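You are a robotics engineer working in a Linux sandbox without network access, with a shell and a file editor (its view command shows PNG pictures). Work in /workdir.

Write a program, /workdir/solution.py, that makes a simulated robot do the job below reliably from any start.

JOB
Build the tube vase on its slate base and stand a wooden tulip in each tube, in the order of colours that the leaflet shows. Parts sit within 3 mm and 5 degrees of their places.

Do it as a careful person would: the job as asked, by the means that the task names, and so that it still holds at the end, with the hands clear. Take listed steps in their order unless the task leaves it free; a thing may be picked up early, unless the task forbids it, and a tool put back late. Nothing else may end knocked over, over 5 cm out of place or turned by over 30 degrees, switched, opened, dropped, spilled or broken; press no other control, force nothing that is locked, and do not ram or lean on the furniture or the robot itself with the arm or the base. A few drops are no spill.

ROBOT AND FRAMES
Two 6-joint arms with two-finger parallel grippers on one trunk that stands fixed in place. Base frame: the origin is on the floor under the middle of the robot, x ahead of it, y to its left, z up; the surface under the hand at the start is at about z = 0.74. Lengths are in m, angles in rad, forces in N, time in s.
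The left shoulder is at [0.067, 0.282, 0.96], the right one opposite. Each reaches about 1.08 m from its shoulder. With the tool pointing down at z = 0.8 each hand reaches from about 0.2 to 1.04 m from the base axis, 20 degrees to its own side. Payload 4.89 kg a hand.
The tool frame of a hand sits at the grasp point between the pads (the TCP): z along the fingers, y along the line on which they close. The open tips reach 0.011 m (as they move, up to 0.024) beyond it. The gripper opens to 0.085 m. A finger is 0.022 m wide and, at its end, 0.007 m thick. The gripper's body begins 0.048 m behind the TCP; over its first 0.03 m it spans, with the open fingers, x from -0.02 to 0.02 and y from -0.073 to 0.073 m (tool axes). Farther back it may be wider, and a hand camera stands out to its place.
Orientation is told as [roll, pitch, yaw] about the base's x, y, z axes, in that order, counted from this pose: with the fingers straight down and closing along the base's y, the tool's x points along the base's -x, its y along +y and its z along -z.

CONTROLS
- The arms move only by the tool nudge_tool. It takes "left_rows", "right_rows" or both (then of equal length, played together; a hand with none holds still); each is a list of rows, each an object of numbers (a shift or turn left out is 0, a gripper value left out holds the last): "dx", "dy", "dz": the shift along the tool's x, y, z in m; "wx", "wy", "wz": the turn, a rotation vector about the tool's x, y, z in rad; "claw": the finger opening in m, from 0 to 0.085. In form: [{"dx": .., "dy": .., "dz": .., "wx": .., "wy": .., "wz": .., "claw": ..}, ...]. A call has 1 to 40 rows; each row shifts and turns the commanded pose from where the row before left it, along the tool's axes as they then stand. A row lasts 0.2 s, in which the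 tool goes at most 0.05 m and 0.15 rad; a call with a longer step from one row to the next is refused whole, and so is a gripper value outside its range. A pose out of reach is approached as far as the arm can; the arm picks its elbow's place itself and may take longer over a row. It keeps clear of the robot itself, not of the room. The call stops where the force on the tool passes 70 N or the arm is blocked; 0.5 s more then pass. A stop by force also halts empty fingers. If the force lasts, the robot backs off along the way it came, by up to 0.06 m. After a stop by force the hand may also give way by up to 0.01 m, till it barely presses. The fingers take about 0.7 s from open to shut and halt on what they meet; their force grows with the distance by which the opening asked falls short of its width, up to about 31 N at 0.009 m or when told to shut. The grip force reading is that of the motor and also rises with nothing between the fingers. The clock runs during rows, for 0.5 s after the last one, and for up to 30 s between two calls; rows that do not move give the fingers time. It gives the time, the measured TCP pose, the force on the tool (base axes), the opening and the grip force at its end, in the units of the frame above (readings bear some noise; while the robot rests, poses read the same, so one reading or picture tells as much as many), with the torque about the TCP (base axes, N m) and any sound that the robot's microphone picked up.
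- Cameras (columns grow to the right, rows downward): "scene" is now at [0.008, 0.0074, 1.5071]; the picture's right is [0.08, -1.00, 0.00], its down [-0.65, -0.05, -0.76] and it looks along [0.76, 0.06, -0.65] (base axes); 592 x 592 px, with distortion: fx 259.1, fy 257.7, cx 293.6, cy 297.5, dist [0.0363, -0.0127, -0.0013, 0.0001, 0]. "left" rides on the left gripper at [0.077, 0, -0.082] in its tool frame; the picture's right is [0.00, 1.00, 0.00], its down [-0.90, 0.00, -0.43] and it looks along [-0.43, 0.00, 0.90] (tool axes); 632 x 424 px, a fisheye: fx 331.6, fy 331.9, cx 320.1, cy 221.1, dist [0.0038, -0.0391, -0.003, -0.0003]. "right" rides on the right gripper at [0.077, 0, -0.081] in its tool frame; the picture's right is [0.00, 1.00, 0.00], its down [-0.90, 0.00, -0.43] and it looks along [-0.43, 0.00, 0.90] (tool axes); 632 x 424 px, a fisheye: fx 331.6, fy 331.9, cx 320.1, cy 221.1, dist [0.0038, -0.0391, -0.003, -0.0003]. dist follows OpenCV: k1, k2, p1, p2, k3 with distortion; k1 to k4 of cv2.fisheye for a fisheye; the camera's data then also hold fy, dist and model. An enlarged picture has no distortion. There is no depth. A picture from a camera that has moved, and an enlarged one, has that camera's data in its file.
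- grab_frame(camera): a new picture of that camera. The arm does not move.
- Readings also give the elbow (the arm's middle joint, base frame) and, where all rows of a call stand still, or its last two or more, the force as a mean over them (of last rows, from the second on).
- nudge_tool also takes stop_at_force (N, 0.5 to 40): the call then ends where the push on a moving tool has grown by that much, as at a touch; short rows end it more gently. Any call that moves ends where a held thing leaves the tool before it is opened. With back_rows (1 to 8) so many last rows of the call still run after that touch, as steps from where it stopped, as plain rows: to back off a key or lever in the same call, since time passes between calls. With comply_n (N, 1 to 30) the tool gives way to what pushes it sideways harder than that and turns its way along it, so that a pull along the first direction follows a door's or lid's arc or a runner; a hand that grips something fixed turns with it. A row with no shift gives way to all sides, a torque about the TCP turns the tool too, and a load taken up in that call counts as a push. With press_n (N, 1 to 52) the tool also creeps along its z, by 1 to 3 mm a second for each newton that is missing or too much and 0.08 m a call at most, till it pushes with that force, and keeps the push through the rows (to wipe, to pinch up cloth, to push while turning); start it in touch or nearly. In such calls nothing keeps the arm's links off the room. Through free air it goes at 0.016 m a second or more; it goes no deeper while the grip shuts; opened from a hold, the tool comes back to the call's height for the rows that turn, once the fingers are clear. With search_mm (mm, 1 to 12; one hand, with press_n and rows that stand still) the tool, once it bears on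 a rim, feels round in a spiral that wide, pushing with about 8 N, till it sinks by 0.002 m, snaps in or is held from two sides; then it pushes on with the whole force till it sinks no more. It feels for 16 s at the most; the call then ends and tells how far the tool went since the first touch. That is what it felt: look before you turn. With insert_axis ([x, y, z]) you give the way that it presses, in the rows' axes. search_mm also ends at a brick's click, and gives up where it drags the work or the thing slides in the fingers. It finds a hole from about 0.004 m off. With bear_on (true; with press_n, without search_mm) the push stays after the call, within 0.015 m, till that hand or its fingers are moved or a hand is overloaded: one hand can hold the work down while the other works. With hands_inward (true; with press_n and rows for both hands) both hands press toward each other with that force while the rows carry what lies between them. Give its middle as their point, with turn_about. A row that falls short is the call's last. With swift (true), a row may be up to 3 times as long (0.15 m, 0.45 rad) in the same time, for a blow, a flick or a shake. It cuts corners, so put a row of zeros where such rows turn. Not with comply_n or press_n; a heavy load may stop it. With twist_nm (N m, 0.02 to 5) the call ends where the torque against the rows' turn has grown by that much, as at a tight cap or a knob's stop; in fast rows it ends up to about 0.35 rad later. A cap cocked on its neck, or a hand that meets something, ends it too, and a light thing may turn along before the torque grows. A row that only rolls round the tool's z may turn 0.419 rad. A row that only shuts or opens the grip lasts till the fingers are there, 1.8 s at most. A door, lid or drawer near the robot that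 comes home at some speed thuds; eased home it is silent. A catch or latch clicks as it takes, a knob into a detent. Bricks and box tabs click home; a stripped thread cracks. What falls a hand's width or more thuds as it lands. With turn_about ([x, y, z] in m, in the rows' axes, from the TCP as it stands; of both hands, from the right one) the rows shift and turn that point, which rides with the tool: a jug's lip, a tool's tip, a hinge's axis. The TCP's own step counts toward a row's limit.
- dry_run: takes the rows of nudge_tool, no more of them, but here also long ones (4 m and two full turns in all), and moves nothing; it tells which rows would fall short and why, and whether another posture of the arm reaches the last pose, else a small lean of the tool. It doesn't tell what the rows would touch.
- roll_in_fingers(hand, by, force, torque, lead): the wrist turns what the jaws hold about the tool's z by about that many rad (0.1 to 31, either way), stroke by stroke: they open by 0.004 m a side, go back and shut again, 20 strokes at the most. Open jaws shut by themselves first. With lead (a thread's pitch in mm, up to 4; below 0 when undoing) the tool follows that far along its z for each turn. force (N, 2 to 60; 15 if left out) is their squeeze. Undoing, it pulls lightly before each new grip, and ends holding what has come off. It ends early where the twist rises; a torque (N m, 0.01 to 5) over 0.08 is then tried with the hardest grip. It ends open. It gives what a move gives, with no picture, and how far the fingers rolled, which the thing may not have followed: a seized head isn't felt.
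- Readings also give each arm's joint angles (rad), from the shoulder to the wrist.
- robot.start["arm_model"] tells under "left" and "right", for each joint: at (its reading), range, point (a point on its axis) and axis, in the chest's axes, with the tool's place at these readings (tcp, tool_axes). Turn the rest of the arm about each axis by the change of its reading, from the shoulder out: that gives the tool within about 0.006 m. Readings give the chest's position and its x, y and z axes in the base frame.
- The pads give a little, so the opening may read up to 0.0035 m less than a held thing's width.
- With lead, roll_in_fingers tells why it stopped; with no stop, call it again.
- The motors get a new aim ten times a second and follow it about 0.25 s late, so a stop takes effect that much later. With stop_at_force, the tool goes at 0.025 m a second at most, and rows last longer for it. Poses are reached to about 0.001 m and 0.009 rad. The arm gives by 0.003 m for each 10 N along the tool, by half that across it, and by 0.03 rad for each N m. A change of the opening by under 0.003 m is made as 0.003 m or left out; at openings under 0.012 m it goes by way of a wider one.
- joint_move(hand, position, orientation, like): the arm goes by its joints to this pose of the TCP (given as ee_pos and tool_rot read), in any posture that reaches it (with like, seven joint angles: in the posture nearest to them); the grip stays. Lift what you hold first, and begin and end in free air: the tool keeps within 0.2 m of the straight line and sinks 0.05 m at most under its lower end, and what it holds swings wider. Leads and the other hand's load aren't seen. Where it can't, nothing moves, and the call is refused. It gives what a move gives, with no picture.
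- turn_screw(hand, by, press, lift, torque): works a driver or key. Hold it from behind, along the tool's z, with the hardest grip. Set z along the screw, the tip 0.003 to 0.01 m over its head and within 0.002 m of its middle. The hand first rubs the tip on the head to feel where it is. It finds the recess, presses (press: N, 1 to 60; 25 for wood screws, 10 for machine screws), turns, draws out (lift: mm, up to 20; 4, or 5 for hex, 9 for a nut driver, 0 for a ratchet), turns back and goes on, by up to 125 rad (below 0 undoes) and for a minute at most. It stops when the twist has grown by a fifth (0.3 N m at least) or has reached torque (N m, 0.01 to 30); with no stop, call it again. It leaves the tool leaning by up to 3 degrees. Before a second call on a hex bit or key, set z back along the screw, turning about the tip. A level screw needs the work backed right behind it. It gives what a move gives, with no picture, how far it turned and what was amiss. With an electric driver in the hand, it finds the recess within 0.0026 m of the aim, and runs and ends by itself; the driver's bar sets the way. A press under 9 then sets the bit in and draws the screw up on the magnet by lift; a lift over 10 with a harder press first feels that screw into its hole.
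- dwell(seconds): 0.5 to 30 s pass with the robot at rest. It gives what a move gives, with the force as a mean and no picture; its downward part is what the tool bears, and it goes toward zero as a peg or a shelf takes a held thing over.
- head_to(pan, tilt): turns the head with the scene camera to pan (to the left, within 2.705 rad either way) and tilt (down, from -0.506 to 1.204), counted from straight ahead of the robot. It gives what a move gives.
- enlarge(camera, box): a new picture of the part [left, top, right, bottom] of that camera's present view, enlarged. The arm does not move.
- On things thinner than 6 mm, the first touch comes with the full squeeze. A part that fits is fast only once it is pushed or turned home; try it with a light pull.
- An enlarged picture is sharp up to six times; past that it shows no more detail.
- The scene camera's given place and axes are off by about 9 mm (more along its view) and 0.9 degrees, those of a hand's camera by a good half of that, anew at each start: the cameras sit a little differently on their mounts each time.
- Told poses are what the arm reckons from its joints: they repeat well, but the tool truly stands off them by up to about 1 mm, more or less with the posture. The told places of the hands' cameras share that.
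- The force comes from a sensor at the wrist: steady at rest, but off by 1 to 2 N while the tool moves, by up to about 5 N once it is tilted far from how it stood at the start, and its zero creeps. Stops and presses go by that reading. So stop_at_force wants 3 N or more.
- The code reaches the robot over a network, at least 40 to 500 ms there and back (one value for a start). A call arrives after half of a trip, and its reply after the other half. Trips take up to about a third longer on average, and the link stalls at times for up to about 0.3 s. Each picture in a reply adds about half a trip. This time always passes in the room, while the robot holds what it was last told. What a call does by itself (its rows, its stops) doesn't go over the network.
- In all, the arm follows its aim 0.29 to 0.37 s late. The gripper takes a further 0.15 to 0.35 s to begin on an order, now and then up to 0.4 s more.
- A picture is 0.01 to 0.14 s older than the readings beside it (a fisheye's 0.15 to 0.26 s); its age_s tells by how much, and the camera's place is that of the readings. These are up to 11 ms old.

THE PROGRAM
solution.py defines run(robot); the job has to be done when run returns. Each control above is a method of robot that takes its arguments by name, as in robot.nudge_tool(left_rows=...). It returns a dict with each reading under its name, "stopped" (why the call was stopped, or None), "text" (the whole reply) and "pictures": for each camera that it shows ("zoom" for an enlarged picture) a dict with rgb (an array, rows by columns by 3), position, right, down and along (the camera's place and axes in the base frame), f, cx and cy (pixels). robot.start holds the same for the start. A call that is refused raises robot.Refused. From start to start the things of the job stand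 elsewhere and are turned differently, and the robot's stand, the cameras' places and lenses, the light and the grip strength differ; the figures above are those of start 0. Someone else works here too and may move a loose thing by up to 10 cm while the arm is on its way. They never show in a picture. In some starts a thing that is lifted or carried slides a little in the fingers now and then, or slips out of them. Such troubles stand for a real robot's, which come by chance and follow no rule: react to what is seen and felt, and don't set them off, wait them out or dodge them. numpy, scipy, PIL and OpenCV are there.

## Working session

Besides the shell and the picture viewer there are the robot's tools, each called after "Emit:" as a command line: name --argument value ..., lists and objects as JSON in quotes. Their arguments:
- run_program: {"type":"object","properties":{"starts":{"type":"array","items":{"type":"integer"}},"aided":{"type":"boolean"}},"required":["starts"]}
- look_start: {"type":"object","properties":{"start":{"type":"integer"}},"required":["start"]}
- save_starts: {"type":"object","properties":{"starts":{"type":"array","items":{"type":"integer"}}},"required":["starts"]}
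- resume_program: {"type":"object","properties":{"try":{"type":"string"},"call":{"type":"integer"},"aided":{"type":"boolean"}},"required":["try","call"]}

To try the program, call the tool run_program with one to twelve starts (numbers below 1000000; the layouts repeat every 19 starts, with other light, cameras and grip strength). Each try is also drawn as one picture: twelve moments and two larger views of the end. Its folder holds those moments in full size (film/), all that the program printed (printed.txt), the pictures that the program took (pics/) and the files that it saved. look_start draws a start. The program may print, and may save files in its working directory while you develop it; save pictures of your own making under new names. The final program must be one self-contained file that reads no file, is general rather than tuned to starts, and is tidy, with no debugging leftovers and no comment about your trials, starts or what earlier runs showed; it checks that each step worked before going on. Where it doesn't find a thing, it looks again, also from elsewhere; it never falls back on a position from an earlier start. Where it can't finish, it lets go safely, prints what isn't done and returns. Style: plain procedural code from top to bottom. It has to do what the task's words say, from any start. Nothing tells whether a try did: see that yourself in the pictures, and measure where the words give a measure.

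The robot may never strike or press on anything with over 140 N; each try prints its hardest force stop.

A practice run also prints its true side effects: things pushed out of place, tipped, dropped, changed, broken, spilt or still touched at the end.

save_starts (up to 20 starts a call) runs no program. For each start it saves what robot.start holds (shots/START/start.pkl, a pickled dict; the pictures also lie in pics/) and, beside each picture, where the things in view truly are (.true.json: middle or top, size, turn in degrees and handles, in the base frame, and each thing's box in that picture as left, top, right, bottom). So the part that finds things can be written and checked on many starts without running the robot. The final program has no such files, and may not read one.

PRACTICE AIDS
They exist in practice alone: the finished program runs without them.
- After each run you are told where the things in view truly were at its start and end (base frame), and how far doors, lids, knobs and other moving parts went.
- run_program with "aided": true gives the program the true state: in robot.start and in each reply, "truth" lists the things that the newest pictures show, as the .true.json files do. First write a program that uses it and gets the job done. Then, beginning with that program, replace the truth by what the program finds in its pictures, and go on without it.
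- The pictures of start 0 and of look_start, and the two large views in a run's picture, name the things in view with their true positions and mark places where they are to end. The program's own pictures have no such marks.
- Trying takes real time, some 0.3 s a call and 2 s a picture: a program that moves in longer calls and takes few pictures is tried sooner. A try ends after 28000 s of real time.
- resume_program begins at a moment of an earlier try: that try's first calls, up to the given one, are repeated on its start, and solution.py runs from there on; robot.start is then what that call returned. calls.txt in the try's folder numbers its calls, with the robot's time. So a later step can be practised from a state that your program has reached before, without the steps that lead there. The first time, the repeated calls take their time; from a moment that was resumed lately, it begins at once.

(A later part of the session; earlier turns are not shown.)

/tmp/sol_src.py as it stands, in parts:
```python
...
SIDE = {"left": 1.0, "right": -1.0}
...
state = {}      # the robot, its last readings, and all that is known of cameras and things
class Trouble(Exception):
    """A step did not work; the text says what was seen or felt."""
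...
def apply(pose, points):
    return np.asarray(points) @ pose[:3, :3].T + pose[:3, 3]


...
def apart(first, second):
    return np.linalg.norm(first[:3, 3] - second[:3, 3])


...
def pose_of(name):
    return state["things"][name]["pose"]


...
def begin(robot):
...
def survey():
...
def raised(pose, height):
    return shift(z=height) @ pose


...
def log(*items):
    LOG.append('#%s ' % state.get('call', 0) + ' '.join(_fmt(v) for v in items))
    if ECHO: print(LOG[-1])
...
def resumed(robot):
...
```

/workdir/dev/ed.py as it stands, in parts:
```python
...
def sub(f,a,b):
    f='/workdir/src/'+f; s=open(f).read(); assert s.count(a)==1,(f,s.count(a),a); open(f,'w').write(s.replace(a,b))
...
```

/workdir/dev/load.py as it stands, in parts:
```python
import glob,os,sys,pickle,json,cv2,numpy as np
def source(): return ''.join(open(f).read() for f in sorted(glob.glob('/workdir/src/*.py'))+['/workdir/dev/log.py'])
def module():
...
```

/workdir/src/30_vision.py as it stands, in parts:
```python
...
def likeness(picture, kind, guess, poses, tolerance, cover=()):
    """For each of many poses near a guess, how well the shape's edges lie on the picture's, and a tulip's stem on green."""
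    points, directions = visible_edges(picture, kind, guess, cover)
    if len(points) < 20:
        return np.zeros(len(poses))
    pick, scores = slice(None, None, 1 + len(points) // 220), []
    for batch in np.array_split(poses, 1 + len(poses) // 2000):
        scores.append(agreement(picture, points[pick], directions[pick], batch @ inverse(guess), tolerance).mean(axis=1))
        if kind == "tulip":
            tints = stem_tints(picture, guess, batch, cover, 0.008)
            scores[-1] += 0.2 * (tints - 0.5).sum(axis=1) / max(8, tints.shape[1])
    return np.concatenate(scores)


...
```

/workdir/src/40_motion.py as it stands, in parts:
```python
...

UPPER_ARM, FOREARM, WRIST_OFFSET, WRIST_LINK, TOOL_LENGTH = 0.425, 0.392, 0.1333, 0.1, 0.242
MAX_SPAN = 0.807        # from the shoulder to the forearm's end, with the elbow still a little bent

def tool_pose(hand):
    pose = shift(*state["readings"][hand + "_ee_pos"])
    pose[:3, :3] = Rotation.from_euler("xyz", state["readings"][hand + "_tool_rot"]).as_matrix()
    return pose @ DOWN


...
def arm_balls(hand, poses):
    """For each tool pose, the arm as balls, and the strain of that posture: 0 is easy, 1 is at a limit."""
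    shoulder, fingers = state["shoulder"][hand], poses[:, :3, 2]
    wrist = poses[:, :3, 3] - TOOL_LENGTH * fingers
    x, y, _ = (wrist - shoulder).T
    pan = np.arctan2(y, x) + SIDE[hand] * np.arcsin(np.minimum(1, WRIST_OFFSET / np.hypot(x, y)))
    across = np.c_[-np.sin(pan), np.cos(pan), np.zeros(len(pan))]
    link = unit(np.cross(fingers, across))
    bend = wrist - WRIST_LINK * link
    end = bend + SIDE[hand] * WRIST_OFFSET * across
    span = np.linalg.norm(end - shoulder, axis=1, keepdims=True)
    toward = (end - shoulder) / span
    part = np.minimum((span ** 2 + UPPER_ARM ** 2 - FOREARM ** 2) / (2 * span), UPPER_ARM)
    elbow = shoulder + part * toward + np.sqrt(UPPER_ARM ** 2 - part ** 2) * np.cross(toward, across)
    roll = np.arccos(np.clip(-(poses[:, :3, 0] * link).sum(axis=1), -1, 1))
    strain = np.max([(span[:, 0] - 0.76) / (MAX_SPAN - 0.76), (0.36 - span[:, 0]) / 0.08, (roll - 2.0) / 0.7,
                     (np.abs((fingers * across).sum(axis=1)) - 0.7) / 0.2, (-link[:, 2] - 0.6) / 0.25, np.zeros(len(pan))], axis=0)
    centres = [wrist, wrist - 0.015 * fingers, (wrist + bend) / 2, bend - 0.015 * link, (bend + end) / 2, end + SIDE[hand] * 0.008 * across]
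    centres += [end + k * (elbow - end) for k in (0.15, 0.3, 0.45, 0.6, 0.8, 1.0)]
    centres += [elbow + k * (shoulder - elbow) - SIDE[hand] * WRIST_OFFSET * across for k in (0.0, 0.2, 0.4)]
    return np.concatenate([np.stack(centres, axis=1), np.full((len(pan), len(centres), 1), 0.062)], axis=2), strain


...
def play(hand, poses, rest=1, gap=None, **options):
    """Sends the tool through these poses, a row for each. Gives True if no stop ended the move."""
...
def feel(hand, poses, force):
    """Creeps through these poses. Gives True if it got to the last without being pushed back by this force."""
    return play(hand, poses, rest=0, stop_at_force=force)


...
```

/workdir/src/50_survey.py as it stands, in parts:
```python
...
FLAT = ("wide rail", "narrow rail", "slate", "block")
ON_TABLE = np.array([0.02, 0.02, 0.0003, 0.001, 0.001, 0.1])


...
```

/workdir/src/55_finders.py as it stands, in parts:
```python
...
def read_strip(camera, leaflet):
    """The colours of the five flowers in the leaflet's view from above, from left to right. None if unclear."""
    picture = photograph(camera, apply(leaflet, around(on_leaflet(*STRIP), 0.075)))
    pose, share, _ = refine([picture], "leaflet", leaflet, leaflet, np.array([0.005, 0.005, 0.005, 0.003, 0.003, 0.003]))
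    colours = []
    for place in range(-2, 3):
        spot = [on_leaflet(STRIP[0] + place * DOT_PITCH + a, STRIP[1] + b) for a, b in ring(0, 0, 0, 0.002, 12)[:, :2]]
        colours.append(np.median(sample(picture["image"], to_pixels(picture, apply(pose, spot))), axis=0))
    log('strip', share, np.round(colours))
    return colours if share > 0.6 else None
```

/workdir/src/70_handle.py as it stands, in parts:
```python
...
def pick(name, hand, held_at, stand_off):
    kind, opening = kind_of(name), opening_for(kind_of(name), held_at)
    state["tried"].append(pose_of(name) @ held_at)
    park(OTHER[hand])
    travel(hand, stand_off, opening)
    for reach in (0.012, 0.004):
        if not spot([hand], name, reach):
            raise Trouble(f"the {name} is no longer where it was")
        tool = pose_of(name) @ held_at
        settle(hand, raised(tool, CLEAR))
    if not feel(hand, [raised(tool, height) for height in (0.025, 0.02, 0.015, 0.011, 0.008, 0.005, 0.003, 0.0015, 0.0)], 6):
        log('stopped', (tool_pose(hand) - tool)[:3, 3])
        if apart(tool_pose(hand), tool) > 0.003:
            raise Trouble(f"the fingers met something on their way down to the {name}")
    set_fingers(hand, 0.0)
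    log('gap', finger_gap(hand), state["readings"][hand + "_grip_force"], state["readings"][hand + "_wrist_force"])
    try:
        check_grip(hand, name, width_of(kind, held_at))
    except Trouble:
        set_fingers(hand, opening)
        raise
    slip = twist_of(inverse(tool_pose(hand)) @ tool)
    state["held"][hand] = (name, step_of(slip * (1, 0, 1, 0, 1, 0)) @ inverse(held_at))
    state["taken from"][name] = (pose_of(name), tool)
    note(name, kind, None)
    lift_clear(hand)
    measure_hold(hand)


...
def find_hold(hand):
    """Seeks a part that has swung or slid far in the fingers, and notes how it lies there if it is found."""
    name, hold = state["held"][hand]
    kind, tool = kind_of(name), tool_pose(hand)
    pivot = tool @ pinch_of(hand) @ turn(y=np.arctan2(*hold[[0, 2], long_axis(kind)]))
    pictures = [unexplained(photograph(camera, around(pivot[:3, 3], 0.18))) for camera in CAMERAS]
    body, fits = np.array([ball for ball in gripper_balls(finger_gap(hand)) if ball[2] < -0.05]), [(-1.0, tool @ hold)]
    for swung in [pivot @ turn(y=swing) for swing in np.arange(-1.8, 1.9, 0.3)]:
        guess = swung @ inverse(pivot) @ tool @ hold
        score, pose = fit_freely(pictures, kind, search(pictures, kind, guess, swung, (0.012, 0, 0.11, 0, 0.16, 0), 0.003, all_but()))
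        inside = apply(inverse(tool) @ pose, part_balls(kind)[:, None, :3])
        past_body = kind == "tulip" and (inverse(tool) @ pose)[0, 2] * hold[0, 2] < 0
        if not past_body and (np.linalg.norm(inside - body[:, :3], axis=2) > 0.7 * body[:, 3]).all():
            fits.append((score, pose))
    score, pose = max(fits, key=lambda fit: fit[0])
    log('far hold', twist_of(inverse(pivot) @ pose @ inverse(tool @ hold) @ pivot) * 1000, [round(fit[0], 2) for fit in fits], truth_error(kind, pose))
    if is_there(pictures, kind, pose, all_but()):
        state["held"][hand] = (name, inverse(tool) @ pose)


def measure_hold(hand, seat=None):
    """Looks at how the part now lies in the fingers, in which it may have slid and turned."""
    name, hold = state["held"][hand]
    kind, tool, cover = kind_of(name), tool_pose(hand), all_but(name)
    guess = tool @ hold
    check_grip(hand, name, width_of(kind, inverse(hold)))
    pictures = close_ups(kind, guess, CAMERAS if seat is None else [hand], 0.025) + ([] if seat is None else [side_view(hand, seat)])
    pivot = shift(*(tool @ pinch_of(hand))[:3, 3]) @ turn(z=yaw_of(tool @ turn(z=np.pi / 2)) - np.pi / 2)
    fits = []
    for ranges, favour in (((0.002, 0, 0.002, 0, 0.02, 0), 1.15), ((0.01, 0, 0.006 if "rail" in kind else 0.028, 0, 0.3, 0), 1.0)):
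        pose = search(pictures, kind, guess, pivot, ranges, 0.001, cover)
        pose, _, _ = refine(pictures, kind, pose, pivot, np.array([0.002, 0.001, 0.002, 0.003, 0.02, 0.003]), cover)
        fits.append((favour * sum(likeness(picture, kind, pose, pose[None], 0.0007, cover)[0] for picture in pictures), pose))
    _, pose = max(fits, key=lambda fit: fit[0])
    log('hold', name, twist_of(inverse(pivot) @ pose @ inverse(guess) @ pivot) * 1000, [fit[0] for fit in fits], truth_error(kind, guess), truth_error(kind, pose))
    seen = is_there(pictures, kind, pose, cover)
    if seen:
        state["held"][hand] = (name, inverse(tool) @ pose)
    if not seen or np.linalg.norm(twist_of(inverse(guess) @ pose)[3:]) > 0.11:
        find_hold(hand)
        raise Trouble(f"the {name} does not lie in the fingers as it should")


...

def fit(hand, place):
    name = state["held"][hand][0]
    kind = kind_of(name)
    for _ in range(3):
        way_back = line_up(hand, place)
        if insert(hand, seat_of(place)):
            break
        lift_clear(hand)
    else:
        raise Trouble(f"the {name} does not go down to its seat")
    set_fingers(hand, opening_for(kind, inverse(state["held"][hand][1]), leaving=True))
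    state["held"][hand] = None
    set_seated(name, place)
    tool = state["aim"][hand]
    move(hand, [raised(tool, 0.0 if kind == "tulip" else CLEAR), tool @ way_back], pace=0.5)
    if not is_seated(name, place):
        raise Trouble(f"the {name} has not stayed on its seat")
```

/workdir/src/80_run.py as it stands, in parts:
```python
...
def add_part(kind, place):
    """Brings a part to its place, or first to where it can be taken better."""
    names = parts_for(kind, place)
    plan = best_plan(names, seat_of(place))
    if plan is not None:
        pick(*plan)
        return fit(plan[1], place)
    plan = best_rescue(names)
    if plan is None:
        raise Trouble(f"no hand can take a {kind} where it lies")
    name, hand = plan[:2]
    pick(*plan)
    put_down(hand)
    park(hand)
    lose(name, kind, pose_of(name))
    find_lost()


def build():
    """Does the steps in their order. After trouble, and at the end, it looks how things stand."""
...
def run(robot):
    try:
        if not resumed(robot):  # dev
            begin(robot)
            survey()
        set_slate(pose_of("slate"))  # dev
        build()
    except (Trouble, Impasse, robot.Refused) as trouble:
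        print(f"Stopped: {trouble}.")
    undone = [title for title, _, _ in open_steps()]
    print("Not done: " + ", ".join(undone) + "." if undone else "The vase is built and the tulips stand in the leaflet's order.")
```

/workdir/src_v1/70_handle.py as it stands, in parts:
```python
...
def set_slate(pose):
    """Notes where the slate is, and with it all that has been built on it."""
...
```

```bash
cd /workdir/dev && cat > /tmp/e.py <<'E'
from ed import *
sub('40_motion.py','''UPPER_ARM, FOREARM, WRIST_OFFSET, WRIST_LINK, TOOL_LENGTH = 0.425, 0.392, 0.1333, 0.1, 0.242
''','''UPPER_ARM, FOREARM, WRIST_LINK, TOOL_LENGTH = 0.425, 0.392, 0.1, 0.242
UPPER_ARM_OFFSET, WRIST_OFFSET = 0.15, 0.1333       # inward from the plane of the forearm
''')
sub('40_motion.py','- SIDE[hand] * WRIST_OFFSET * across for k in (0.0, 0.2, 0.4)]','- SIDE[hand] * UPPER_ARM_OFFSET * across for k in (0.0, 0.2, 0.4)]')
sub('70_handle.py','''    if not feel(hand, [raised(tool, height) for height in (0.025, 0.02, 0.015, 0.011, 0.008, 0.005, 0.003, 0.0015, 0.0)], 6):
        log('stopped', (tool_pose(hand) - tool)[:3, 3])
        if apart(tool_pose(hand), tool) > 0.003:
            raise Trouble(f"the fingers met something on their way down to the {name}")
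''','''    feel(hand, [raised(tool, height) for height in (0.025, 0.02, 0.015, 0.011, 0.008, 0.005, 0.003, 0.0015, 0.0)], 6)
    log('down', (tool_pose(hand) - tool)[:3, 3] * 1000, bool(state["readings"]["stopped"]))
    if state["readings"]["stopped"] and apart(tool_pose(hand), tool) > 0.003:
        raise Trouble(f"the fingers met something on their way down to the {name}")
''')
sub('40_motion.py','''    """Creeps through these poses. Gives True if it got to the last without being pushed back by this force."""
    return play(hand, poses, rest=0, stop_at_force=force)''','''    """Creeps through these poses, and stops where it is pushed back by this force."""
    play(hand, poses, rest=0, stop_at_force=force)''')
sub('70_handle.py','    score, pose = max(fits, key=lambda fit: fit[0])\n','    _, pose = max(fits, key=lambda fit: fit[0])\n')
sub('80_run.py','''        if not resumed(robot):  # dev
            begin(robot)
            survey()
        set_slate(pose_of("slate"))  # dev
''','''        if resumed(robot): set_slate(pose_of("slate")); return build()  # dev
        begin(robot)
        survey()
''')
E
PYTHONPATH=. python /tmp/e.py && cat > strip.py <<'E'
# writes the final program: src without the development lines; checks for unused names
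import glob,re,ast,sys,builtins
text='\n\n\n'.join(open(f).read().strip('\n') for f in sorted(glob.glob('/workdir/src/*.py')))+'\n'
text='\n'.join(l.rstrip() for l in text.split('\n') if not l.strip().startswith('log(') and not l.endswith('# dev'))
text=re.sub(r'\n{4,}','\n\n\n',text)
tree=ast.parse(text)
loads=[n.id for n in ast.walk(tree) if isinstance(n,ast.Name) and isinstance(n.ctx,ast.Load)]
top=set()
for n in tree.body:
    if isinstance(n,(ast.FunctionDef,ast.ClassDef)): top.add(n.name)
    elif isinstance(n,(ast.Import,ast.ImportFrom)): top|={(a.asname or a.name) for a in n.names}
    else: top|={t.id for t in ast.walk(n) if isinstance(t,ast.Name) and isinstance(t.ctx,ast.Store) and t.id.isupper() or isinstance(t,ast.Name) and t.id=='state'}
print('unused top:',sorted(t for t in top if t not in loads))
for f in [n for n in tree.body if isinstance(n,ast.FunctionDef)]:
    st={n.id for n in ast.walk(f) if isinstance(n,ast.Name) and isinstance(n.ctx,ast.Store)}|{a.arg for a in ast.walk(f) if isinstance(a,ast.arg)}|{n.name for n in ast.walk(f) if isinstance(n,(ast.FunctionDef,ast.ExceptHandler)) and n is not f}
    ld={n.id for n in ast.walk(f) if isinstance(n,ast.Name) and isinstance(n.ctx,ast.Load)}
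    if st-ld-{'_',None}: print(f.name,'unused',st-ld-{'_',None})
    if ld-st-top-set(dir(builtins)): print(f.name,'UNDEFINED',ld-st-top-set(dir(builtins)))
    if st&top: print(f.name,'shadows',st&top)
keys=set(re.findall(r'state\["([a-z ]+)"\]',text)); print('state keys',sorted(keys))
print(len(text.split('\n')),'lines; longest',max(map(len,text.split('\n'))))
open(sys.argv[1] if len(sys.argv)>1 else '/tmp/final.py','w').write(text)
E
python strip.py; cd .. && sh dev/build.sh && python -c "import solution"
```

```text
unused top: ['ON_TABLE', 'run']
likeness shadows {'pick'}
find_tulips shadows {'fit'}
read_strip shadows {'spot'}
find_hold shadows {'fit'}
measure_hold shadows {'fit'}
state keys ['aim', 'backdrop', 'colours', 'correction', 'far bound', 'held', 'keep over', 'last seen', 'left bound', 'lens', 'mount', 'near bound', 'places', 'readings', 'robot', 'shoulder', 'table', 'taken from', 'things', 'tried', 'wanted']
1999 lines; longest 148
```

```bash
cd /workdir/dev && cat > /tmp/e.py <<'E'
from ed import *
sub('50_survey.py','ON_TABLE = np.array([0.02, 0.02, 0.0003, 0.001, 0.001, 0.1])\n','')
sub('30_vision.py','    pick, scores = slice(None, None, 1 + len(points) // 220), []','    some, scores = slice(None, None, 1 + len(points) // 220), []')
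sub('30_vision.py','points[pick], directions[pick]','points[some], directions[some]')
sub('55_finders.py','''        spot = [on_leaflet''','''        dot = [on_leaflet''')
sub('55_finders.py','apply(pose, spot)','apply(pose, dot)')
sub('70_handle.py','def fit(hand, place):','def assemble(hand, place):')
sub('80_run.py','return fit(plan[1], place)','return assemble(plan[1], place)')
E
PYTHONPATH=. python /tmp/e.py; python strip.py | head -3; cd .. && sh dev/build.sh && python -c "import solution"; grep -n "\bfit(" src/*.py dev/x*.py | head
```

```text
unused top: ['run']
state keys ['aim', 'backdrop', 'colours', 'correction', 'far bound', 'held', 'keep over', 'last seen', 'left bound', 'lens', 'mount', 'near bound', 'places', 'readings', 'robot', 'shoulder', 'table', 'taken from', 'things', 'tried', 'wanted']
1998 lines; longest 148
dev/x1.py:51:        fit(hand, place)
dev/x3.py:24:        fit(hand, place)
dev/x5.py:16:def fit(hand, place):
```

Emit:
run_program --starts '[107,108,109,110,111,112,113,114,115,116,117,118]' --aided true

```text
start 107: the program ran to its end; ended at 1337 s after 730 calls; force stops 0; side effects: none; picture: runs/023_start107/film.png
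truly, at the start (base frame, m): slate base middle [0.805, 0.008, 0.752], turned -93.0 degrees; oak upright middle [0.733, -0.255, 0.822], turned -90.0 degrees; oak upright middle [0.733, -0.335, 0.822], turned -90.0 degrees; wide rail middle [0.577, -0.002, 0.746], turned -95.0 degrees; narrow rail middle [0.684, -0.012, 0.746], turned -78.0 degrees; glass tube middle [0.622, -0.236, 0.809], turned 9.0 degrees; wooden tulip middle [0.75, 0.314, 0.77], turned -90.0 degrees; glass tube middle [0.923, -0.242, 0.809], turned 168.0 degrees; wooden tulip middle [0.75, 0.214, 0.77], turned -90.0 degrees; glass tube middle [0.586, -0.338, 0.809], turned 139.0 degrees; wooden tulip middle [0.751, 0.414, 0.77], turned -90.0 degrees; glass tube middle [0.568, -0.206, 0.809], turned 137.0 degrees; wooden tulip middle [0.75, 0.264, 0.77], turned -90.0 degrees; glass tube middle [0.897, -0.389, 0.809], turned 103.0 degrees; wooden tulip middle [0.75, 0.364, 0.77], turned -90.0 degrees; tube block middle [0.765, -0.315, 0.756], turned -90.0 degrees
truly, at the end (base frame, m): slate base middle [0.805, 0.008, 0.752], turned -93.0 degrees; oak upright middle [0.798, -0.125, 0.814], turned -93.0 degrees; oak upright middle [0.812, 0.142, 0.814], turned -93.0 degrees; wide rail middle [0.805, 0.009, 0.806], turned -93.0 degrees; narrow rail middle [0.805, 0.009, 0.866], turned -93.0 degrees; glass tube middle [0.805, 0.009, 0.827], turned 82.0 degrees; wooden tulip middle [0.814, 0.106, 0.886], turned -113.0 degrees; glass tube middle [0.807, 0.056, 0.827], turned -150.0 degrees; wooden tulip middle [0.806, 0.06, 0.886], turned -65.0 degrees; glass tube middle [0.8, -0.087, 0.827], turned 120.0 degrees; wooden tulip middle [0.806, 0.013, 0.886], turned -118.0 degrees; glass tube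 middle [0.803, -0.039, 0.827], turned -151.0 degrees; wooden tulip middle [0.803, -0.036, 0.886], turned -95.0 degrees; glass tube middle [0.811, 0.104, 0.827], turned 159.0 degrees; wooden tulip middle [0.799, -0.083, 0.886], turned -80.0 degrees; dipping dish middle [0.676, -0.516, 0.756], turned 180.0 degrees
Trouble: the tube 4 is no longer where it was.
Trouble: the tulip 4 does not lie in the fingers as it should.
The vase is built and the tulips stand in the leaflet's order.

start 108: the program ran to its end; ended at 1108 s after 659 calls; force stops 0; side effects: none; picture: runs/023_start108/film.png
truly, at the start (base frame, m): slate base middle [0.853, 0.097, 0.752], turned -89.0 degrees; oak upright middle [0.777, -0.163, 0.822], turned -90.0 degrees; oak upright middle [0.777, -0.243, 0.822], turned -90.0 degrees; wide rail middle [0.63, 0.1, 0.746], turned -85.0 degrees; narrow rail middle [0.736, 0.088, 0.746], turned -83.0 degrees; glass tube middle [0.693, -0.17, 0.809], turned 49.0 degrees; wooden tulip middle [0.781, 0.409, 0.77], turned -90.0 degrees; glass tube middle [0.613, -0.175, 0.809], turned -158.0 degrees; wooden tulip middle [0.781, 0.309, 0.77], turned -90.0 degrees; glass tube middle [0.703, -0.286, 0.809], turned -176.0 degrees; wooden tulip middle [0.782, 0.509, 0.77], turned -90.0 degrees; glass tube middle [0.986, -0.028, 0.809], turned 171.0 degrees; wooden tulip middle [0.781, 0.359, 0.77], turned -90.0 degrees; glass tube middle [0.916, -0.232, 0.809], turned -156.0 degrees; wooden tulip middle [0.782, 0.459, 0.77], turned -90.0 degrees; tulip rest middle [0.779, 0.41, 0.756], turned -90.0 degrees
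truly, at the end (base frame, m): slate base middle [0.853, 0.097, 0.752], turned -89.0 degrees; oak upright middle [0.854, -0.037, 0.814], turned -89.0 degrees; oak upright middle [0.851, 0.231, 0.814], turned -89.0 degrees; wide rail middle [0.853, 0.097, 0.806], turned -89.0 degrees; narrow rail middle [0.853, 0.097, 0.866], turned -89.0 degrees; glass tube middle [0.854, 0.049, 0.827], turned 91.0 degrees; wooden tulip middle [0.847, 0.189, 0.886], turned -107.0 degrees; glass tube middle [0.851, 0.192, 0.827], turned -173.0 degrees; wooden tulip middle [0.85, 0.149, 0.886], turned -54.0 degrees; glass tube middle [0.853, 0.097, 0.827], turned -130.0 degrees; wooden tulip middle [0.856, 0.099, 0.886], turned -127.0 degrees; glass tube middle [0.854, 0.001, 0.827], turned -158.0 degrees; wooden tulip middle [0.855, 0.053, 0.886], turned -105.0 degrees; glass tube middle [0.852, 0.145, 0.827], turned -125.0 degrees; wooden tulip middle [0.854, 0.005, 0.886], turned -88.0 degrees
The vase is built and the tulips stand in the leaflet's order.

start 109: the program ran to its end; ended at 951 s after 642 calls; force stops 0; side effects: none; picture: runs/023_start109/film.png
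truly, at the start (base frame, m): slate base middle [0.777, -0.003, 0.752], turned -93.0 degrees; oak upright middle [0.733, -0.255, 0.822], turned -90.0 degrees; oak upright middle [0.733, -0.335, 0.822], turned -90.0 degrees; wide rail middle [0.574, 0.0, 0.746], turned -82.0 degrees; narrow rail middle [0.668, -0.001, 0.746], turned -92.0 degrees; glass tube middle [0.875, -0.133, 0.809], turned 28.0 degrees; wooden tulip middle [0.7, 0.308, 0.77], turned -85.0 degrees; glass tube middle [0.895, -0.218, 0.809], turned -37.0 degrees; wooden tulip middle [0.709, 0.208, 0.77], turned -85.0 degrees; glass tube middle [0.632, -0.344, 0.809], turned -3.0 degrees; wooden tulip middle [0.69, 0.407, 0.77], turned -85.0 degrees; glass tube middle [0.914, -0.03, 0.809], turned 61.0 degrees; wooden tulip middle [0.704, 0.258, 0.77], turned -85.0 degrees; glass tube middle [0.948, -0.309, 0.809], turned 97.0 degrees; wooden tulip middle [0.695, 0.358, 0.77], turned -85.0 degrees; tube block middle [0.765, -0.315, 0.756], turned -90.0 degrees
truly, at the end (base frame, m): slate base middle [0.777, -0.003, 0.752], turned -93.0 degrees; oak upright middle [0.784, 0.131, 0.814], turned -93.0 degrees; oak upright middle [0.771, -0.136, 0.814], turned -93.0 degrees; wide rail middle [0.778, -0.002, 0.806], turned -93.0 degrees; narrow rail middle [0.778, -0.002, 0.866], turned -93.0 degrees; glass tube middle [0.778, -0.002, 0.827], turned 40.0 degrees; wooden tulip middle [0.78, 0.089, 0.886], turned -108.0 degrees; glass tube middle [0.782, 0.093, 0.827], turned -9.0 degrees; wooden tulip middle [0.778, 0.041, 0.886], turned -82.0 degrees; glass tube middle [0.775, -0.05, 0.827], turned 70.0 degrees; wooden tulip middle [0.781, 0.0, 0.886], turned -117.0 degrees; glass tube middle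 [0.772, -0.098, 0.827], turned 103.0 degrees; wooden tulip middle [0.778, -0.047, 0.886], turned -106.0 degrees; glass tube middle [0.78, 0.046, 0.827], turned 139.0 degrees; wooden tulip middle [0.769, -0.102, 0.886], turned -77.0 degrees; dipping dish middle [0.676, -0.516, 0.756], turned 180.0 degrees
The vase is built and the tulips stand in the leaflet's order.

start 110: the program ran to its end; ended at 1013 s after 643 calls; force stops 0; side effects: none; picture: runs/023_start110/film.png
truly, at the start (base frame, m): slate base middle [0.772, 0.116, 0.752], turned -91.0 degrees; oak upright middle [0.699, -0.187, 0.822], turned -88.0 degrees; oak upright middle [0.702, -0.267, 0.822], turned -88.0 degrees; wide rail middle [0.572, 0.098, 0.746], turned -83.0 degrees; narrow rail middle [0.678, 0.092, 0.746], turned -93.0 degrees; glass tube middle [1.009, 0.031, 0.809], turned -107.0 degrees; wooden tulip middle [0.723, 0.414, 0.77], turned -90.0 degrees; glass tube middle [0.951, -0.268, 0.809], turned 119.0 degrees; wooden tulip middle [0.723, 0.314, 0.77], turned -90.0 degrees; glass tube middle [0.888, -0.106, 0.809], turned 72.0 degrees; wooden tulip middle [0.723, 0.514, 0.77], turned -90.0 degrees; glass tube middle [0.542, -0.088, 0.809], turned 87.0 degrees; wooden tulip middle [0.723, 0.364, 0.77], turned -90.0 degrees; glass tube middle [0.569, -0.145, 0.809], turned 48.0 degrees; wooden tulip middle [0.723, 0.464, 0.77], turned -90.0 degrees; tulip rest middle [0.72, 0.415, 0.756], turned -90.0 degrees
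truly, at the end (base frame, m): slate base middle [0.772, 0.116, 0.752], turned -91.0 degrees; oak upright middle [0.773, 0.25, 0.814], turned -91.0 degrees; oak upright middle [0.77, -0.018, 0.814], turned -91.0 degrees; wide rail middle [0.771, 0.115, 0.806], turned -91.0 degrees; narrow rail middle [0.771, 0.116, 0.866], turned -91.0 degrees; glass tube middle [0.77, 0.019, 0.827], turned -78.0 degrees; wooden tulip middle [0.774, 0.216, 0.886], turned -105.0 degrees; glass tube middle [0.773, 0.212, 0.827], turned 178.0 degrees; wooden tulip middle [0.775, 0.168, 0.887], turned -58.0 degrees; glass tube middle [0.773, 0.164, 0.827], turned 116.0 degrees; wooden tulip middle [0.768, 0.119, 0.886], turned -131.0 degrees; glass tube middle [0.772, 0.116, 0.827], turned 147.0 degrees; wooden tulip middle [0.773, 0.072, 0.886], turned -106.0 degrees; glass tube middle [0.771, 0.068, 0.827], turned 122.0 degrees; wooden tulip middle [0.773, 0.022, 0.886], turned -91.0 degrees; dipping dish middle [0.67, -0.504, 0.756], turned 180.0 degrees
The vase is built and the tulips stand in the leaflet's order.

start 111: the program ran to its end; ended at 1099 s after 644 calls; force stops 0; side effects: none; picture: runs/023_start111/film.png
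truly, at the start (base frame, m): slate base middle [0.792, 0.005, 0.752], turned -91.0 degrees; oak upright middle [0.733, -0.255, 0.822], turned -90.0 degrees; oak upright middle [0.733, -0.335, 0.822], turned -90.0 degrees; wide rail middle [0.576, -0.001, 0.746], turned -76.0 degrees; narrow rail middle [0.68, -0.022, 0.746], turned -90.0 degrees; glass tube middle [0.899, -0.402, 0.809], turned -46.0 degrees; wooden tulip middle [0.706, 0.312, 0.77], turned -89.0 degrees; glass tube middle [0.976, -0.16, 0.809], turned -11.0 degrees; wooden tulip middle [0.708, 0.212, 0.77], turned -89.0 degrees; glass tube middle [0.901, -0.13, 0.809], turned -79.0 degrees; wooden tulip middle [0.705, 0.412, 0.77], turned -89.0 degrees; glass tube middle [0.657, -0.336, 0.809], turned -128.0 degrees; wooden tulip middle [0.707, 0.262, 0.77], turned -89.0 degrees; glass tube middle [0.639, -0.211, 0.809], turned 116.0 degrees; wooden tulip middle [0.706, 0.362, 0.77], turned -89.0 degrees; tube block middle [0.765, -0.315, 0.756], turned -90.0 degrees
truly, at the end (base frame, m): slate base middle [0.792, 0.005, 0.752], turned -91.0 degrees; oak upright middle [0.794, 0.139, 0.814], turned -91.0 degrees; oak upright middle [0.79, -0.129, 0.814], turned -91.0 degrees; wide rail middle [0.792, 0.005, 0.806], turned -91.0 degrees; narrow rail middle [0.792, 0.005, 0.866], turned -91.0 degrees; glass tube middle [0.792, 0.053, 0.827], turned 13.0 degrees; wooden tulip middle [0.796, 0.104, 0.886], turned -110.0 degrees; glass tube middle [0.793, 0.101, 0.827], turned 32.0 degrees; wooden tulip middle [0.794, 0.056, 0.886], turned -95.0 degrees; glass tube middle [0.791, -0.043, 0.827], turned -50.0 degrees; wooden tulip middle [0.795, 0.007, 0.886], turned -128.0 degrees; glass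 tube middle [0.791, -0.091, 0.827], turned -54.0 degrees; wooden tulip middle [0.79, -0.039, 0.886], turned -99.0 degrees; glass tube middle [0.792, 0.005, 0.827], turned 160.0 degrees; wooden tulip middle [0.79, -0.097, 0.886], turned -94.0 degrees; dipping dish middle [0.676, -0.516, 0.756], turned 180.0 degrees
The vase is built and the tulips stand in the leaflet's order.

start 112: the program ran to its end; ended at 1052 s after 652 calls; force stops 0; side effects: none; picture: runs/023_start112/film.png
truly, at the start (base frame, m): slate base middle [0.774, 0.098, 0.752], turned -92.0 degrees; oak upright middle [0.733, -0.155, 0.822], turned -90.0 degrees; oak upright middle [0.733, -0.235, 0.822], turned -90.0 degrees; wide rail middle [0.56, 0.07, 0.746], turned -88.0 degrees; narrow rail middle [0.656, 0.097, 0.746], turned -91.0 degrees; glass tube middle [0.645, -0.163, 0.809], turned 159.0 degrees; wooden tulip middle [0.689, 0.419, 0.77], turned -87.0 degrees; glass tube middle [0.918, -0.272, 0.809], turned 4.0 degrees; wooden tulip middle [0.695, 0.32, 0.77], turned -87.0 degrees; glass tube middle [1.005, -0.08, 0.809], turned 133.0 degrees; wooden tulip middle [0.684, 0.519, 0.77], turned -87.0 degrees; glass tube middle [0.656, -0.113, 0.809], turned -57.0 degrees; wooden tulip middle [0.692, 0.369, 0.77], turned -87.0 degrees; glass tube middle [0.627, -0.226, 0.809], turned -151.0 degrees; wooden tulip middle [0.687, 0.469, 0.77], turned -87.0 degrees; tulip rest middle [0.687, 0.42, 0.756], turned -87.0 degrees
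truly, at the end (base frame, m): slate base middle [0.774, 0.098, 0.752], turned -92.0 degrees; oak upright middle [0.78, 0.232, 0.814], turned -92.0 degrees; oak upright middle [0.769, -0.036, 0.814], turned -92.0 degrees; wide rail middle [0.775, 0.099, 0.806], turned -92.0 degrees; narrow rail middle [0.775, 0.099, 0.866], turned -92.0 degrees; glass tube middle [0.773, 0.051, 0.827], turned 172.0 degrees; wooden tulip middle [0.781, 0.198, 0.886], turned -112.0 degrees; glass tube middle [0.777, 0.146, 0.827], turned 53.0 degrees; wooden tulip middle [0.778, 0.149, 0.886], turned -97.0 degrees; glass tube middle [0.779, 0.195, 0.827], turned 177.0 degrees; wooden tulip middle [0.778, 0.1, 0.886], turned -123.0 degrees; glass tube middle [0.77, 0.003, 0.827], turned -31.0 degrees; wooden tulip middle [0.772, 0.054, 0.886], turned -105.0 degrees; glass tube middle [0.774, 0.099, 0.827], turned -93.0 degrees; wooden tulip middle [0.771, 0.007, 0.886], turned -105.0 degrees; dipping dish middle [0.67, -0.504, 0.756], turned 180.0 degrees
The vase is built and the tulips stand in the leaflet's order.

start 113: the program ran to its end; ended at 1046 s after 647 calls; force stops 0; side effects: none; picture: runs/023_start113/film.png
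truly, at the start (base frame, m): slate base middle [0.784, 0.016, 0.752], turned -89.0 degrees; oak upright middle [0.733, -0.255, 0.822], turned -90.0 degrees; oak upright middle [0.733, -0.335, 0.822], turned -90.0 degrees; wide rail middle [0.568, -0.074, 0.746], turned -85.0 degrees; narrow rail middle [0.668, -0.02, 0.746], turned -95.0 degrees; glass tube middle [0.936, -0.12, 0.809], turned -147.0 degrees; wooden tulip middle [0.718, 0.323, 0.77], turned -91.0 degrees; glass tube middle [0.739, -0.464, 0.809], turned 4.0 degrees; wooden tulip middle [0.716, 0.223, 0.77], turned -91.0 degrees; glass tube middle [0.934, -0.295, 0.809], turned -109.0 degrees; wooden tulip middle [0.721, 0.423, 0.77], turned -91.0 degrees; glass tube middle [0.882, -0.114, 0.809], turned -136.0 degrees; wooden tulip middle [0.717, 0.273, 0.77], turned -91.0 degrees; glass tube middle [0.858, -0.217, 0.809], turned 84.0 degrees; wooden tulip middle [0.72, 0.373, 0.77], turned -91.0 degrees; tulip rest middle [0.716, 0.324, 0.756], turned -91.0 degrees
truly, at the end (base frame, m): slate base middle [0.784, 0.016, 0.752], turned -89.0 degrees; oak upright middle [0.786, -0.118, 0.814], turned -89.0 degrees; oak upright middle [0.781, 0.15, 0.814], turned -89.0 degrees; wide rail middle [0.784, 0.017, 0.806], turned -89.0 degrees; narrow rail middle [0.784, 0.016, 0.866], turned -89.0 degrees; glass tube middle [0.785, -0.08, 0.827], turned -117.0 degrees; wooden tulip middle [0.778, 0.109, 0.886], turned -107.0 degrees; glass tube middle [0.783, 0.065, 0.827], turned 65.0 degrees; wooden tulip middle [0.78, 0.068, 0.886], turned -65.0 degrees; glass tube middle [0.784, 0.017, 0.827], turned -63.0 degrees; wooden tulip middle [0.787, 0.019, 0.886], turned -129.0 degrees; glass tube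 middle [0.785, -0.031, 0.827], turned -106.0 degrees; wooden tulip middle [0.784, -0.028, 0.886], turned -102.0 degrees; glass tube middle [0.782, 0.112, 0.827], turned 130.0 degrees; wooden tulip middle [0.782, -0.083, 0.886], turned -85.0 degrees; dipping dish middle [0.676, -0.516, 0.756], turned 180.0 degrees
The vase is built and the tulips stand in the leaflet's order.

start 114: the program ran to its end; ended at 2437 s after 1326 calls; force stops 0; side effects: none; picture: runs/023_start114/film.png
truly, at the start (base frame, m): slate base middle [0.812, -0.001, 0.752], turned -85.0 degrees; oak upright middle [0.733, -0.255, 0.822], turned -90.0 degrees; oak upright middle [0.733, -0.335, 0.822], turned -90.0 degrees; wide rail middle [0.582, -0.011, 0.746], turned -79.0 degrees; narrow rail middle [0.69, -0.01, 0.746], turned -91.0 degrees; glass tube middle [0.928, -0.416, 0.809], turned 147.0 degrees; wooden tulip middle [0.706, 0.317, 0.77], turned -89.0 degrees; glass tube middle [0.567, -0.292, 0.809], turned -15.0 degrees; wooden tulip middle [0.708, 0.217, 0.77], turned -89.0 degrees; glass tube middle [0.964, -0.171, 0.809], turned 4.0 degrees; wooden tulip middle [0.704, 0.417, 0.77], turned -89.0 degrees; glass tube middle [1.011, -0.11, 0.809], turned 21.0 degrees; wooden tulip middle [0.707, 0.267, 0.77], turned -89.0 degrees; glass tube middle [0.909, -0.313, 0.809], turned 136.0 degrees; wooden tulip middle [0.705, 0.367, 0.77], turned -89.0 degrees; tulip rest middle [0.704, 0.318, 0.756], turned -89.0 degrees
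truly, at the end (base frame, m): slate base middle [0.812, -0.001, 0.752], turned -85.0 degrees; oak upright middle [0.825, -0.134, 0.814], turned -85.0 degrees; oak upright middle [0.799, 0.132, 0.814], turned -85.0 degrees; wide rail middle [0.813, 0.0, 0.806], turned -85.0 degrees; narrow rail middle [0.812, 0.0, 0.866], turned -85.0 degrees; glass tube middle [0.802, 0.095, 0.827], turned -175.0 degrees; wooden tulip middle [0.807, 0.093, 0.886], turned -78.0 degrees; glass tube middle [0.821, -0.096, 0.827], turned 95.0 degrees; wooden tulip middle [0.809, 0.051, 0.886], turned -87.0 degrees; glass tube middle [0.808, 0.047, 0.827], turned 54.0 degrees; wooden tulip middle [0.815, 0.002, 0.886], turned -129.0 degrees; glass tube middle [0.817, -0.048, 0.827], turned 71.0 degrees; wooden tulip middle [0.818, -0.045, 0.886], turned -101.0 degrees; glass tube middle [0.812, -0.001, 0.827], turned -158.0 degrees; wooden tulip middle [0.821, -0.092, 0.886], turned -71.0 degrees; dipping dish middle [0.676, -0.516, 0.756], turned 180.0 degrees
Trouble: the tulip 4 does not lie in the fingers as it should.
Trouble: the tulip 4 does not lie in the fingers as it should.
Trouble: the tulip 4 does not lie in the fingers as it should.
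Trouble: the tulip 4 does not lie in the fingers as it should.
Trouble: the tulip 4 does not lie in the fingers as it should.
Trouble: the left hand was stopped: stopped in row 37 (left hand): the held thing left the tool; the commanded pose is now the measured one.
Trouble: the tulip 4 does not lie in the fingers as it should.
Trouble: the tulip 4 does not lie in the fingers as it should.
Trouble: the tulip 4 does not lie in the fingers as it should.
Trouble: the tulip 4 does not lie in the fingers as it should.
Trouble: the tulip 4 does not lie in the fingers as it should.
The vase is built and the tulips stand in the leaflet's order.

start 115: the program ran to its end; ended at 1142 s after 634 calls; force stops 0; side effects: none; picture: runs/023_start115/film.png
truly, at the start (base frame, m): slate base middle [0.806, -0.016, 0.752], turned -99.0 degrees; oak upright middle [0.733, -0.255, 0.822], turned -90.0 degrees; oak upright middle [0.733, -0.335, 0.822], turned -90.0 degrees; wide rail middle [0.579, 0.0, 0.746], turned -88.0 degrees; narrow rail middle [0.655, -0.006, 0.746], turned -89.0 degrees; glass tube middle [0.953, -0.1, 0.809], turned -40.0 degrees; wooden tulip middle [0.747, 0.308, 0.77], turned -94.0 degrees; glass tube middle [0.61, -0.234, 0.809], turned -118.0 degrees; wooden tulip middle [0.739, 0.208, 0.77], turned -94.0 degrees; glass tube middle [0.94, -0.399, 0.809], turned -97.0 degrees; wooden tulip middle [0.754, 0.407, 0.77], turned -94.0 degrees; glass tube middle [0.569, -0.285, 0.809], turned -63.0 degrees; wooden tulip middle [0.743, 0.258, 0.77], turned -94.0 degrees; glass tube middle [0.878, -0.364, 0.809], turned -58.0 degrees; wooden tulip middle [0.75, 0.358, 0.77], turned -94.0 degrees; tulip rest middle [0.744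, 0.309, 0.756], turned -94.0 degrees
truly, at the end (base frame, m): slate base middle [0.806, -0.016, 0.752], turned -99.0 degrees; oak upright middle [0.785, -0.148, 0.814], turned -99.0 degrees; oak upright middle [0.828, 0.116, 0.814], turned -99.0 degrees; wide rail middle [0.807, -0.016, 0.806], turned -99.0 degrees; narrow rail middle [0.807, -0.016, 0.866], turned -99.0 degrees; glass tube middle [0.792, -0.111, 0.827], turned -19.0 degrees; wooden tulip middle [0.825, 0.081, 0.886], turned -117.0 degrees; glass tube middle [0.806, -0.016, 0.827], turned -127.0 degrees; wooden tulip middle [0.816, 0.034, 0.886], turned -101.0 degrees; glass tube middle [0.822, 0.078, 0.827], turned -45.0 degrees; wooden tulip middle [0.811, -0.015, 0.886], turned -136.0 degrees; glass tube middle [0.798, -0.063, 0.827], turned 33.0 degrees; wooden tulip middle [0.801, -0.06, 0.886], turned -114.0 degrees; glass tube middle [0.815, 0.031, 0.827], turned -7.0 degrees; wooden tulip middle [0.794, -0.107, 0.887], turned -96.0 degrees; dipping dish middle [0.676, -0.516, 0.756], turned 180.0 degrees
The vase is built and the tulips stand in the leaflet's order.

start 116: the program ran to its end; ended at 1296 s after 715 calls; force stops 0; side effects: none; picture: runs/023_start116/film.png
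truly, at the start (base frame, m): slate base middle [0.773, 0.011, 0.752], turned -92.0 degrees; oak upright middle [0.723, -0.248, 0.822], turned -87.0 degrees; oak upright middle [0.726, -0.328, 0.822], turned -87.0 degrees; wide rail middle [0.567, -0.069, 0.746], turned -80.0 degrees; narrow rail middle [0.668, -0.002, 0.746], turned -89.0 degrees; glass tube middle [0.653, -0.309, 0.809], turned -15.0 degrees; wooden tulip middle [0.723, 0.316, 0.77], turned -89.0 degrees; glass tube middle [0.925, -0.05, 0.809], turned 76.0 degrees; wooden tulip middle [0.725, 0.216, 0.77], turned -89.0 degrees; glass tube middle [0.835, -0.194, 0.809], turned -58.0 degrees; wooden tulip middle [0.722, 0.416, 0.77], turned -89.0 degrees; glass tube middle [0.582, -0.278, 0.809], turned 120.0 degrees; wooden tulip middle [0.724, 0.266, 0.77], turned -89.0 degrees; glass tube middle [0.879, -0.247, 0.809], turned -127.0 degrees; wooden tulip middle [0.723, 0.366, 0.77], turned -89.0 degrees; tube block middle [0.757, -0.307, 0.756], turned -87.0 degrees
truly, at the end (base frame, m): slate base middle [0.773, 0.011, 0.752], turned -92.0 degrees; oak upright middle [0.769, -0.122, 0.814], turned -92.0 degrees; oak upright middle [0.777, 0.145, 0.814], turned -92.0 degrees; wide rail middle [0.773, 0.012, 0.806], turned -92.0 degrees; narrow rail middle [0.773, 0.012, 0.866], turned -92.0 degrees; glass tube middle [0.773, 0.012, 0.827], turned 43.0 degrees; wooden tulip middle [0.778, 0.111, 0.886], turned -108.0 degrees; glass tube middle [0.77, -0.084, 0.827], turned 119.0 degrees; wooden tulip middle [0.775, 0.055, 0.886], turned -72.0 degrees; glass tube middle [0.776, 0.108, 0.827], turned -14.0 degrees; wooden tulip middle [0.777, 0.013, 0.886], turned -135.0 degrees; glass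 tube middle [0.771, -0.036, 0.827], turned 104.0 degrees; wooden tulip middle [0.768, -0.041, 0.886], turned -105.0 degrees; glass tube middle [0.775, 0.06, 0.827], turned -88.0 degrees; wooden tulip middle [0.767, -0.088, 0.886], turned -93.0 degrees; dipping dish middle [0.676, -0.516, 0.756], turned 180.0 degrees
Trouble: the right hand was stopped: stopped in row 5 (right hand): the held thing left the tool; the commanded pose is now the measured one.
The vase is built and the tulips stand in the leaflet's order.

start 117: the program ran to its end; ended at 1151 s after 642 calls; force stops 0; side effects: none; picture: runs/023_start117/film.png
truly, at the start (base frame, m): slate base middle [0.788, -0.017, 0.752], turned -85.0 degrees; oak upright middle [0.728, -0.266, 0.822], turned -91.0 degrees; oak upright middle [0.726, -0.346, 0.822], turned -91.0 degrees; wide rail middle [0.558, -0.104, 0.746], turned 92.0 degrees; narrow rail middle [0.681, -0.034, 0.746], turned -88.0 degrees; glass tube middle [0.933, -0.082, 0.809], turned -27.0 degrees; wooden tulip middle [0.72, 0.306, 0.77], turned -87.0 degrees; glass tube middle [0.903, -0.285, 0.809], turned -123.0 degrees; wooden tulip middle [0.726, 0.206, 0.77], turned -87.0 degrees; glass tube middle [0.633, -0.253, 0.809], turned -132.0 degrees; wooden tulip middle [0.715, 0.406, 0.77], turned -87.0 degrees; glass tube middle [0.613, -0.306, 0.809], turned 97.0 degrees; wooden tulip middle [0.723, 0.256, 0.77], turned -87.0 degrees; glass tube middle [0.893, -0.438, 0.809], turned -54.0 degrees; wooden tulip middle [0.717, 0.356, 0.77], turned -87.0 degrees; tulip rest middle [0.718, 0.307, 0.756], turned -87.0 degrees
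truly, at the end (base frame, m): slate base middle [0.788, -0.017, 0.752], turned -85.0 degrees; oak upright middle [0.799, -0.151, 0.814], turned -85.0 degrees; oak upright middle [0.776, 0.117, 0.814], turned -85.0 degrees; wide rail middle [0.788, -0.017, 0.806], turned 95.0 degrees; narrow rail middle [0.788, -0.017, 0.866], turned -85.0 degrees; glass tube middle [0.795, -0.112, 0.827], turned 23.0 degrees; wooden tulip middle [0.782, 0.082, 0.886], turned -104.0 degrees; glass tube middle [0.784, 0.031, 0.827], turned -73.0 degrees; wooden tulip middle [0.782, 0.034, 0.886], turned -52.0 degrees; glass tube middle [0.788, -0.017, 0.827], turned -128.0 degrees; wooden tulip middle [0.792, -0.015, 0.886], turned -122.0 degrees; glass tube middle [0.792, -0.064, 0.827], turned -168.0 degrees; wooden tulip middle [0.794, -0.061, 0.886], turned -100.0 degrees; glass tube middle [0.78, 0.079, 0.827], turned 10.0 degrees; wooden tulip middle [0.796, -0.109, 0.886], turned -87.0 degrees; dipping dish middle [0.676, -0.516, 0.756], turned 180.0 degrees
The vase is built and the tulips stand in the leaflet's order.

start 118: the program ran to its end; ended at 1096 s after 636 calls; force stops 0; side effects: none; picture: runs/023_start118/film.png
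truly, at the start (base frame, m): slate base middle [0.78, -0.021, 0.752], turned -87.0 degrees; oak upright middle [0.733, -0.255, 0.822], turned -90.0 degrees; oak upright middle [0.733, -0.335, 0.822], turned -90.0 degrees; wide rail middle [0.591, -0.052, 0.746], turned -93.0 degrees; narrow rail middle [0.674, -0.01, 0.746], turned -93.0 degrees; glass tube middle [0.916, -0.39, 0.809], turned 63.0 degrees; wooden tulip middle [0.733, 0.298, 0.77], turned -92.0 degrees; glass tube middle [0.944, -0.28, 0.809], turned -22.0 degrees; wooden tulip middle [0.729, 0.198, 0.77], turned -92.0 degrees; glass tube middle [0.958, -0.074, 0.809], turned 165.0 degrees; wooden tulip middle [0.737, 0.398, 0.77], turned -92.0 degrees; glass tube middle [0.658, -0.352, 0.809], turned -38.0 degrees; wooden tulip middle [0.731, 0.248, 0.77], turned -92.0 degrees; glass tube middle [0.648, -0.276, 0.809], turned -6.0 degrees; wooden tulip middle [0.735, 0.348, 0.77], turned -92.0 degrees; tube block middle [0.765, -0.315, 0.756], turned -90.0 degrees
truly, at the end (base frame, m): slate base middle [0.78, -0.021, 0.752], turned -87.0 degrees; oak upright middle [0.786, -0.154, 0.814], turned -87.0 degrees; oak upright middle [0.773, 0.113, 0.814], turned -87.0 degrees; wide rail middle [0.779, -0.02, 0.806], turned -87.0 degrees; narrow rail middle [0.779, -0.02, 0.866], turned -87.0 degrees; glass tube middle [0.775, 0.075, 0.827], turned 124.0 degrees; wooden tulip middle [0.778, 0.077, 0.886], turned -119.0 degrees; glass tube middle [0.777, 0.028, 0.827], turned 26.0 degrees; wooden tulip middle [0.778, 0.032, 0.886], turned -78.0 degrees; glass tube middle [0.783, -0.117, 0.827], turned -162.0 degrees; wooden tulip middle [0.781, -0.017, 0.886], turned -125.0 degrees; glass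 tube middle [0.779, -0.02, 0.827], turned 39.0 degrees; wooden tulip middle [0.784, -0.064, 0.886], turned -104.0 degrees; glass tube middle [0.782, -0.068, 0.827], turned 42.0 degrees; wooden tulip middle [0.785, -0.113, 0.886], turned -87.0 degrees; dipping dish middle [0.676, -0.516, 0.756], turned 180.0 degrees
The vase is built and the tulips stand in the leaflet's order.
```

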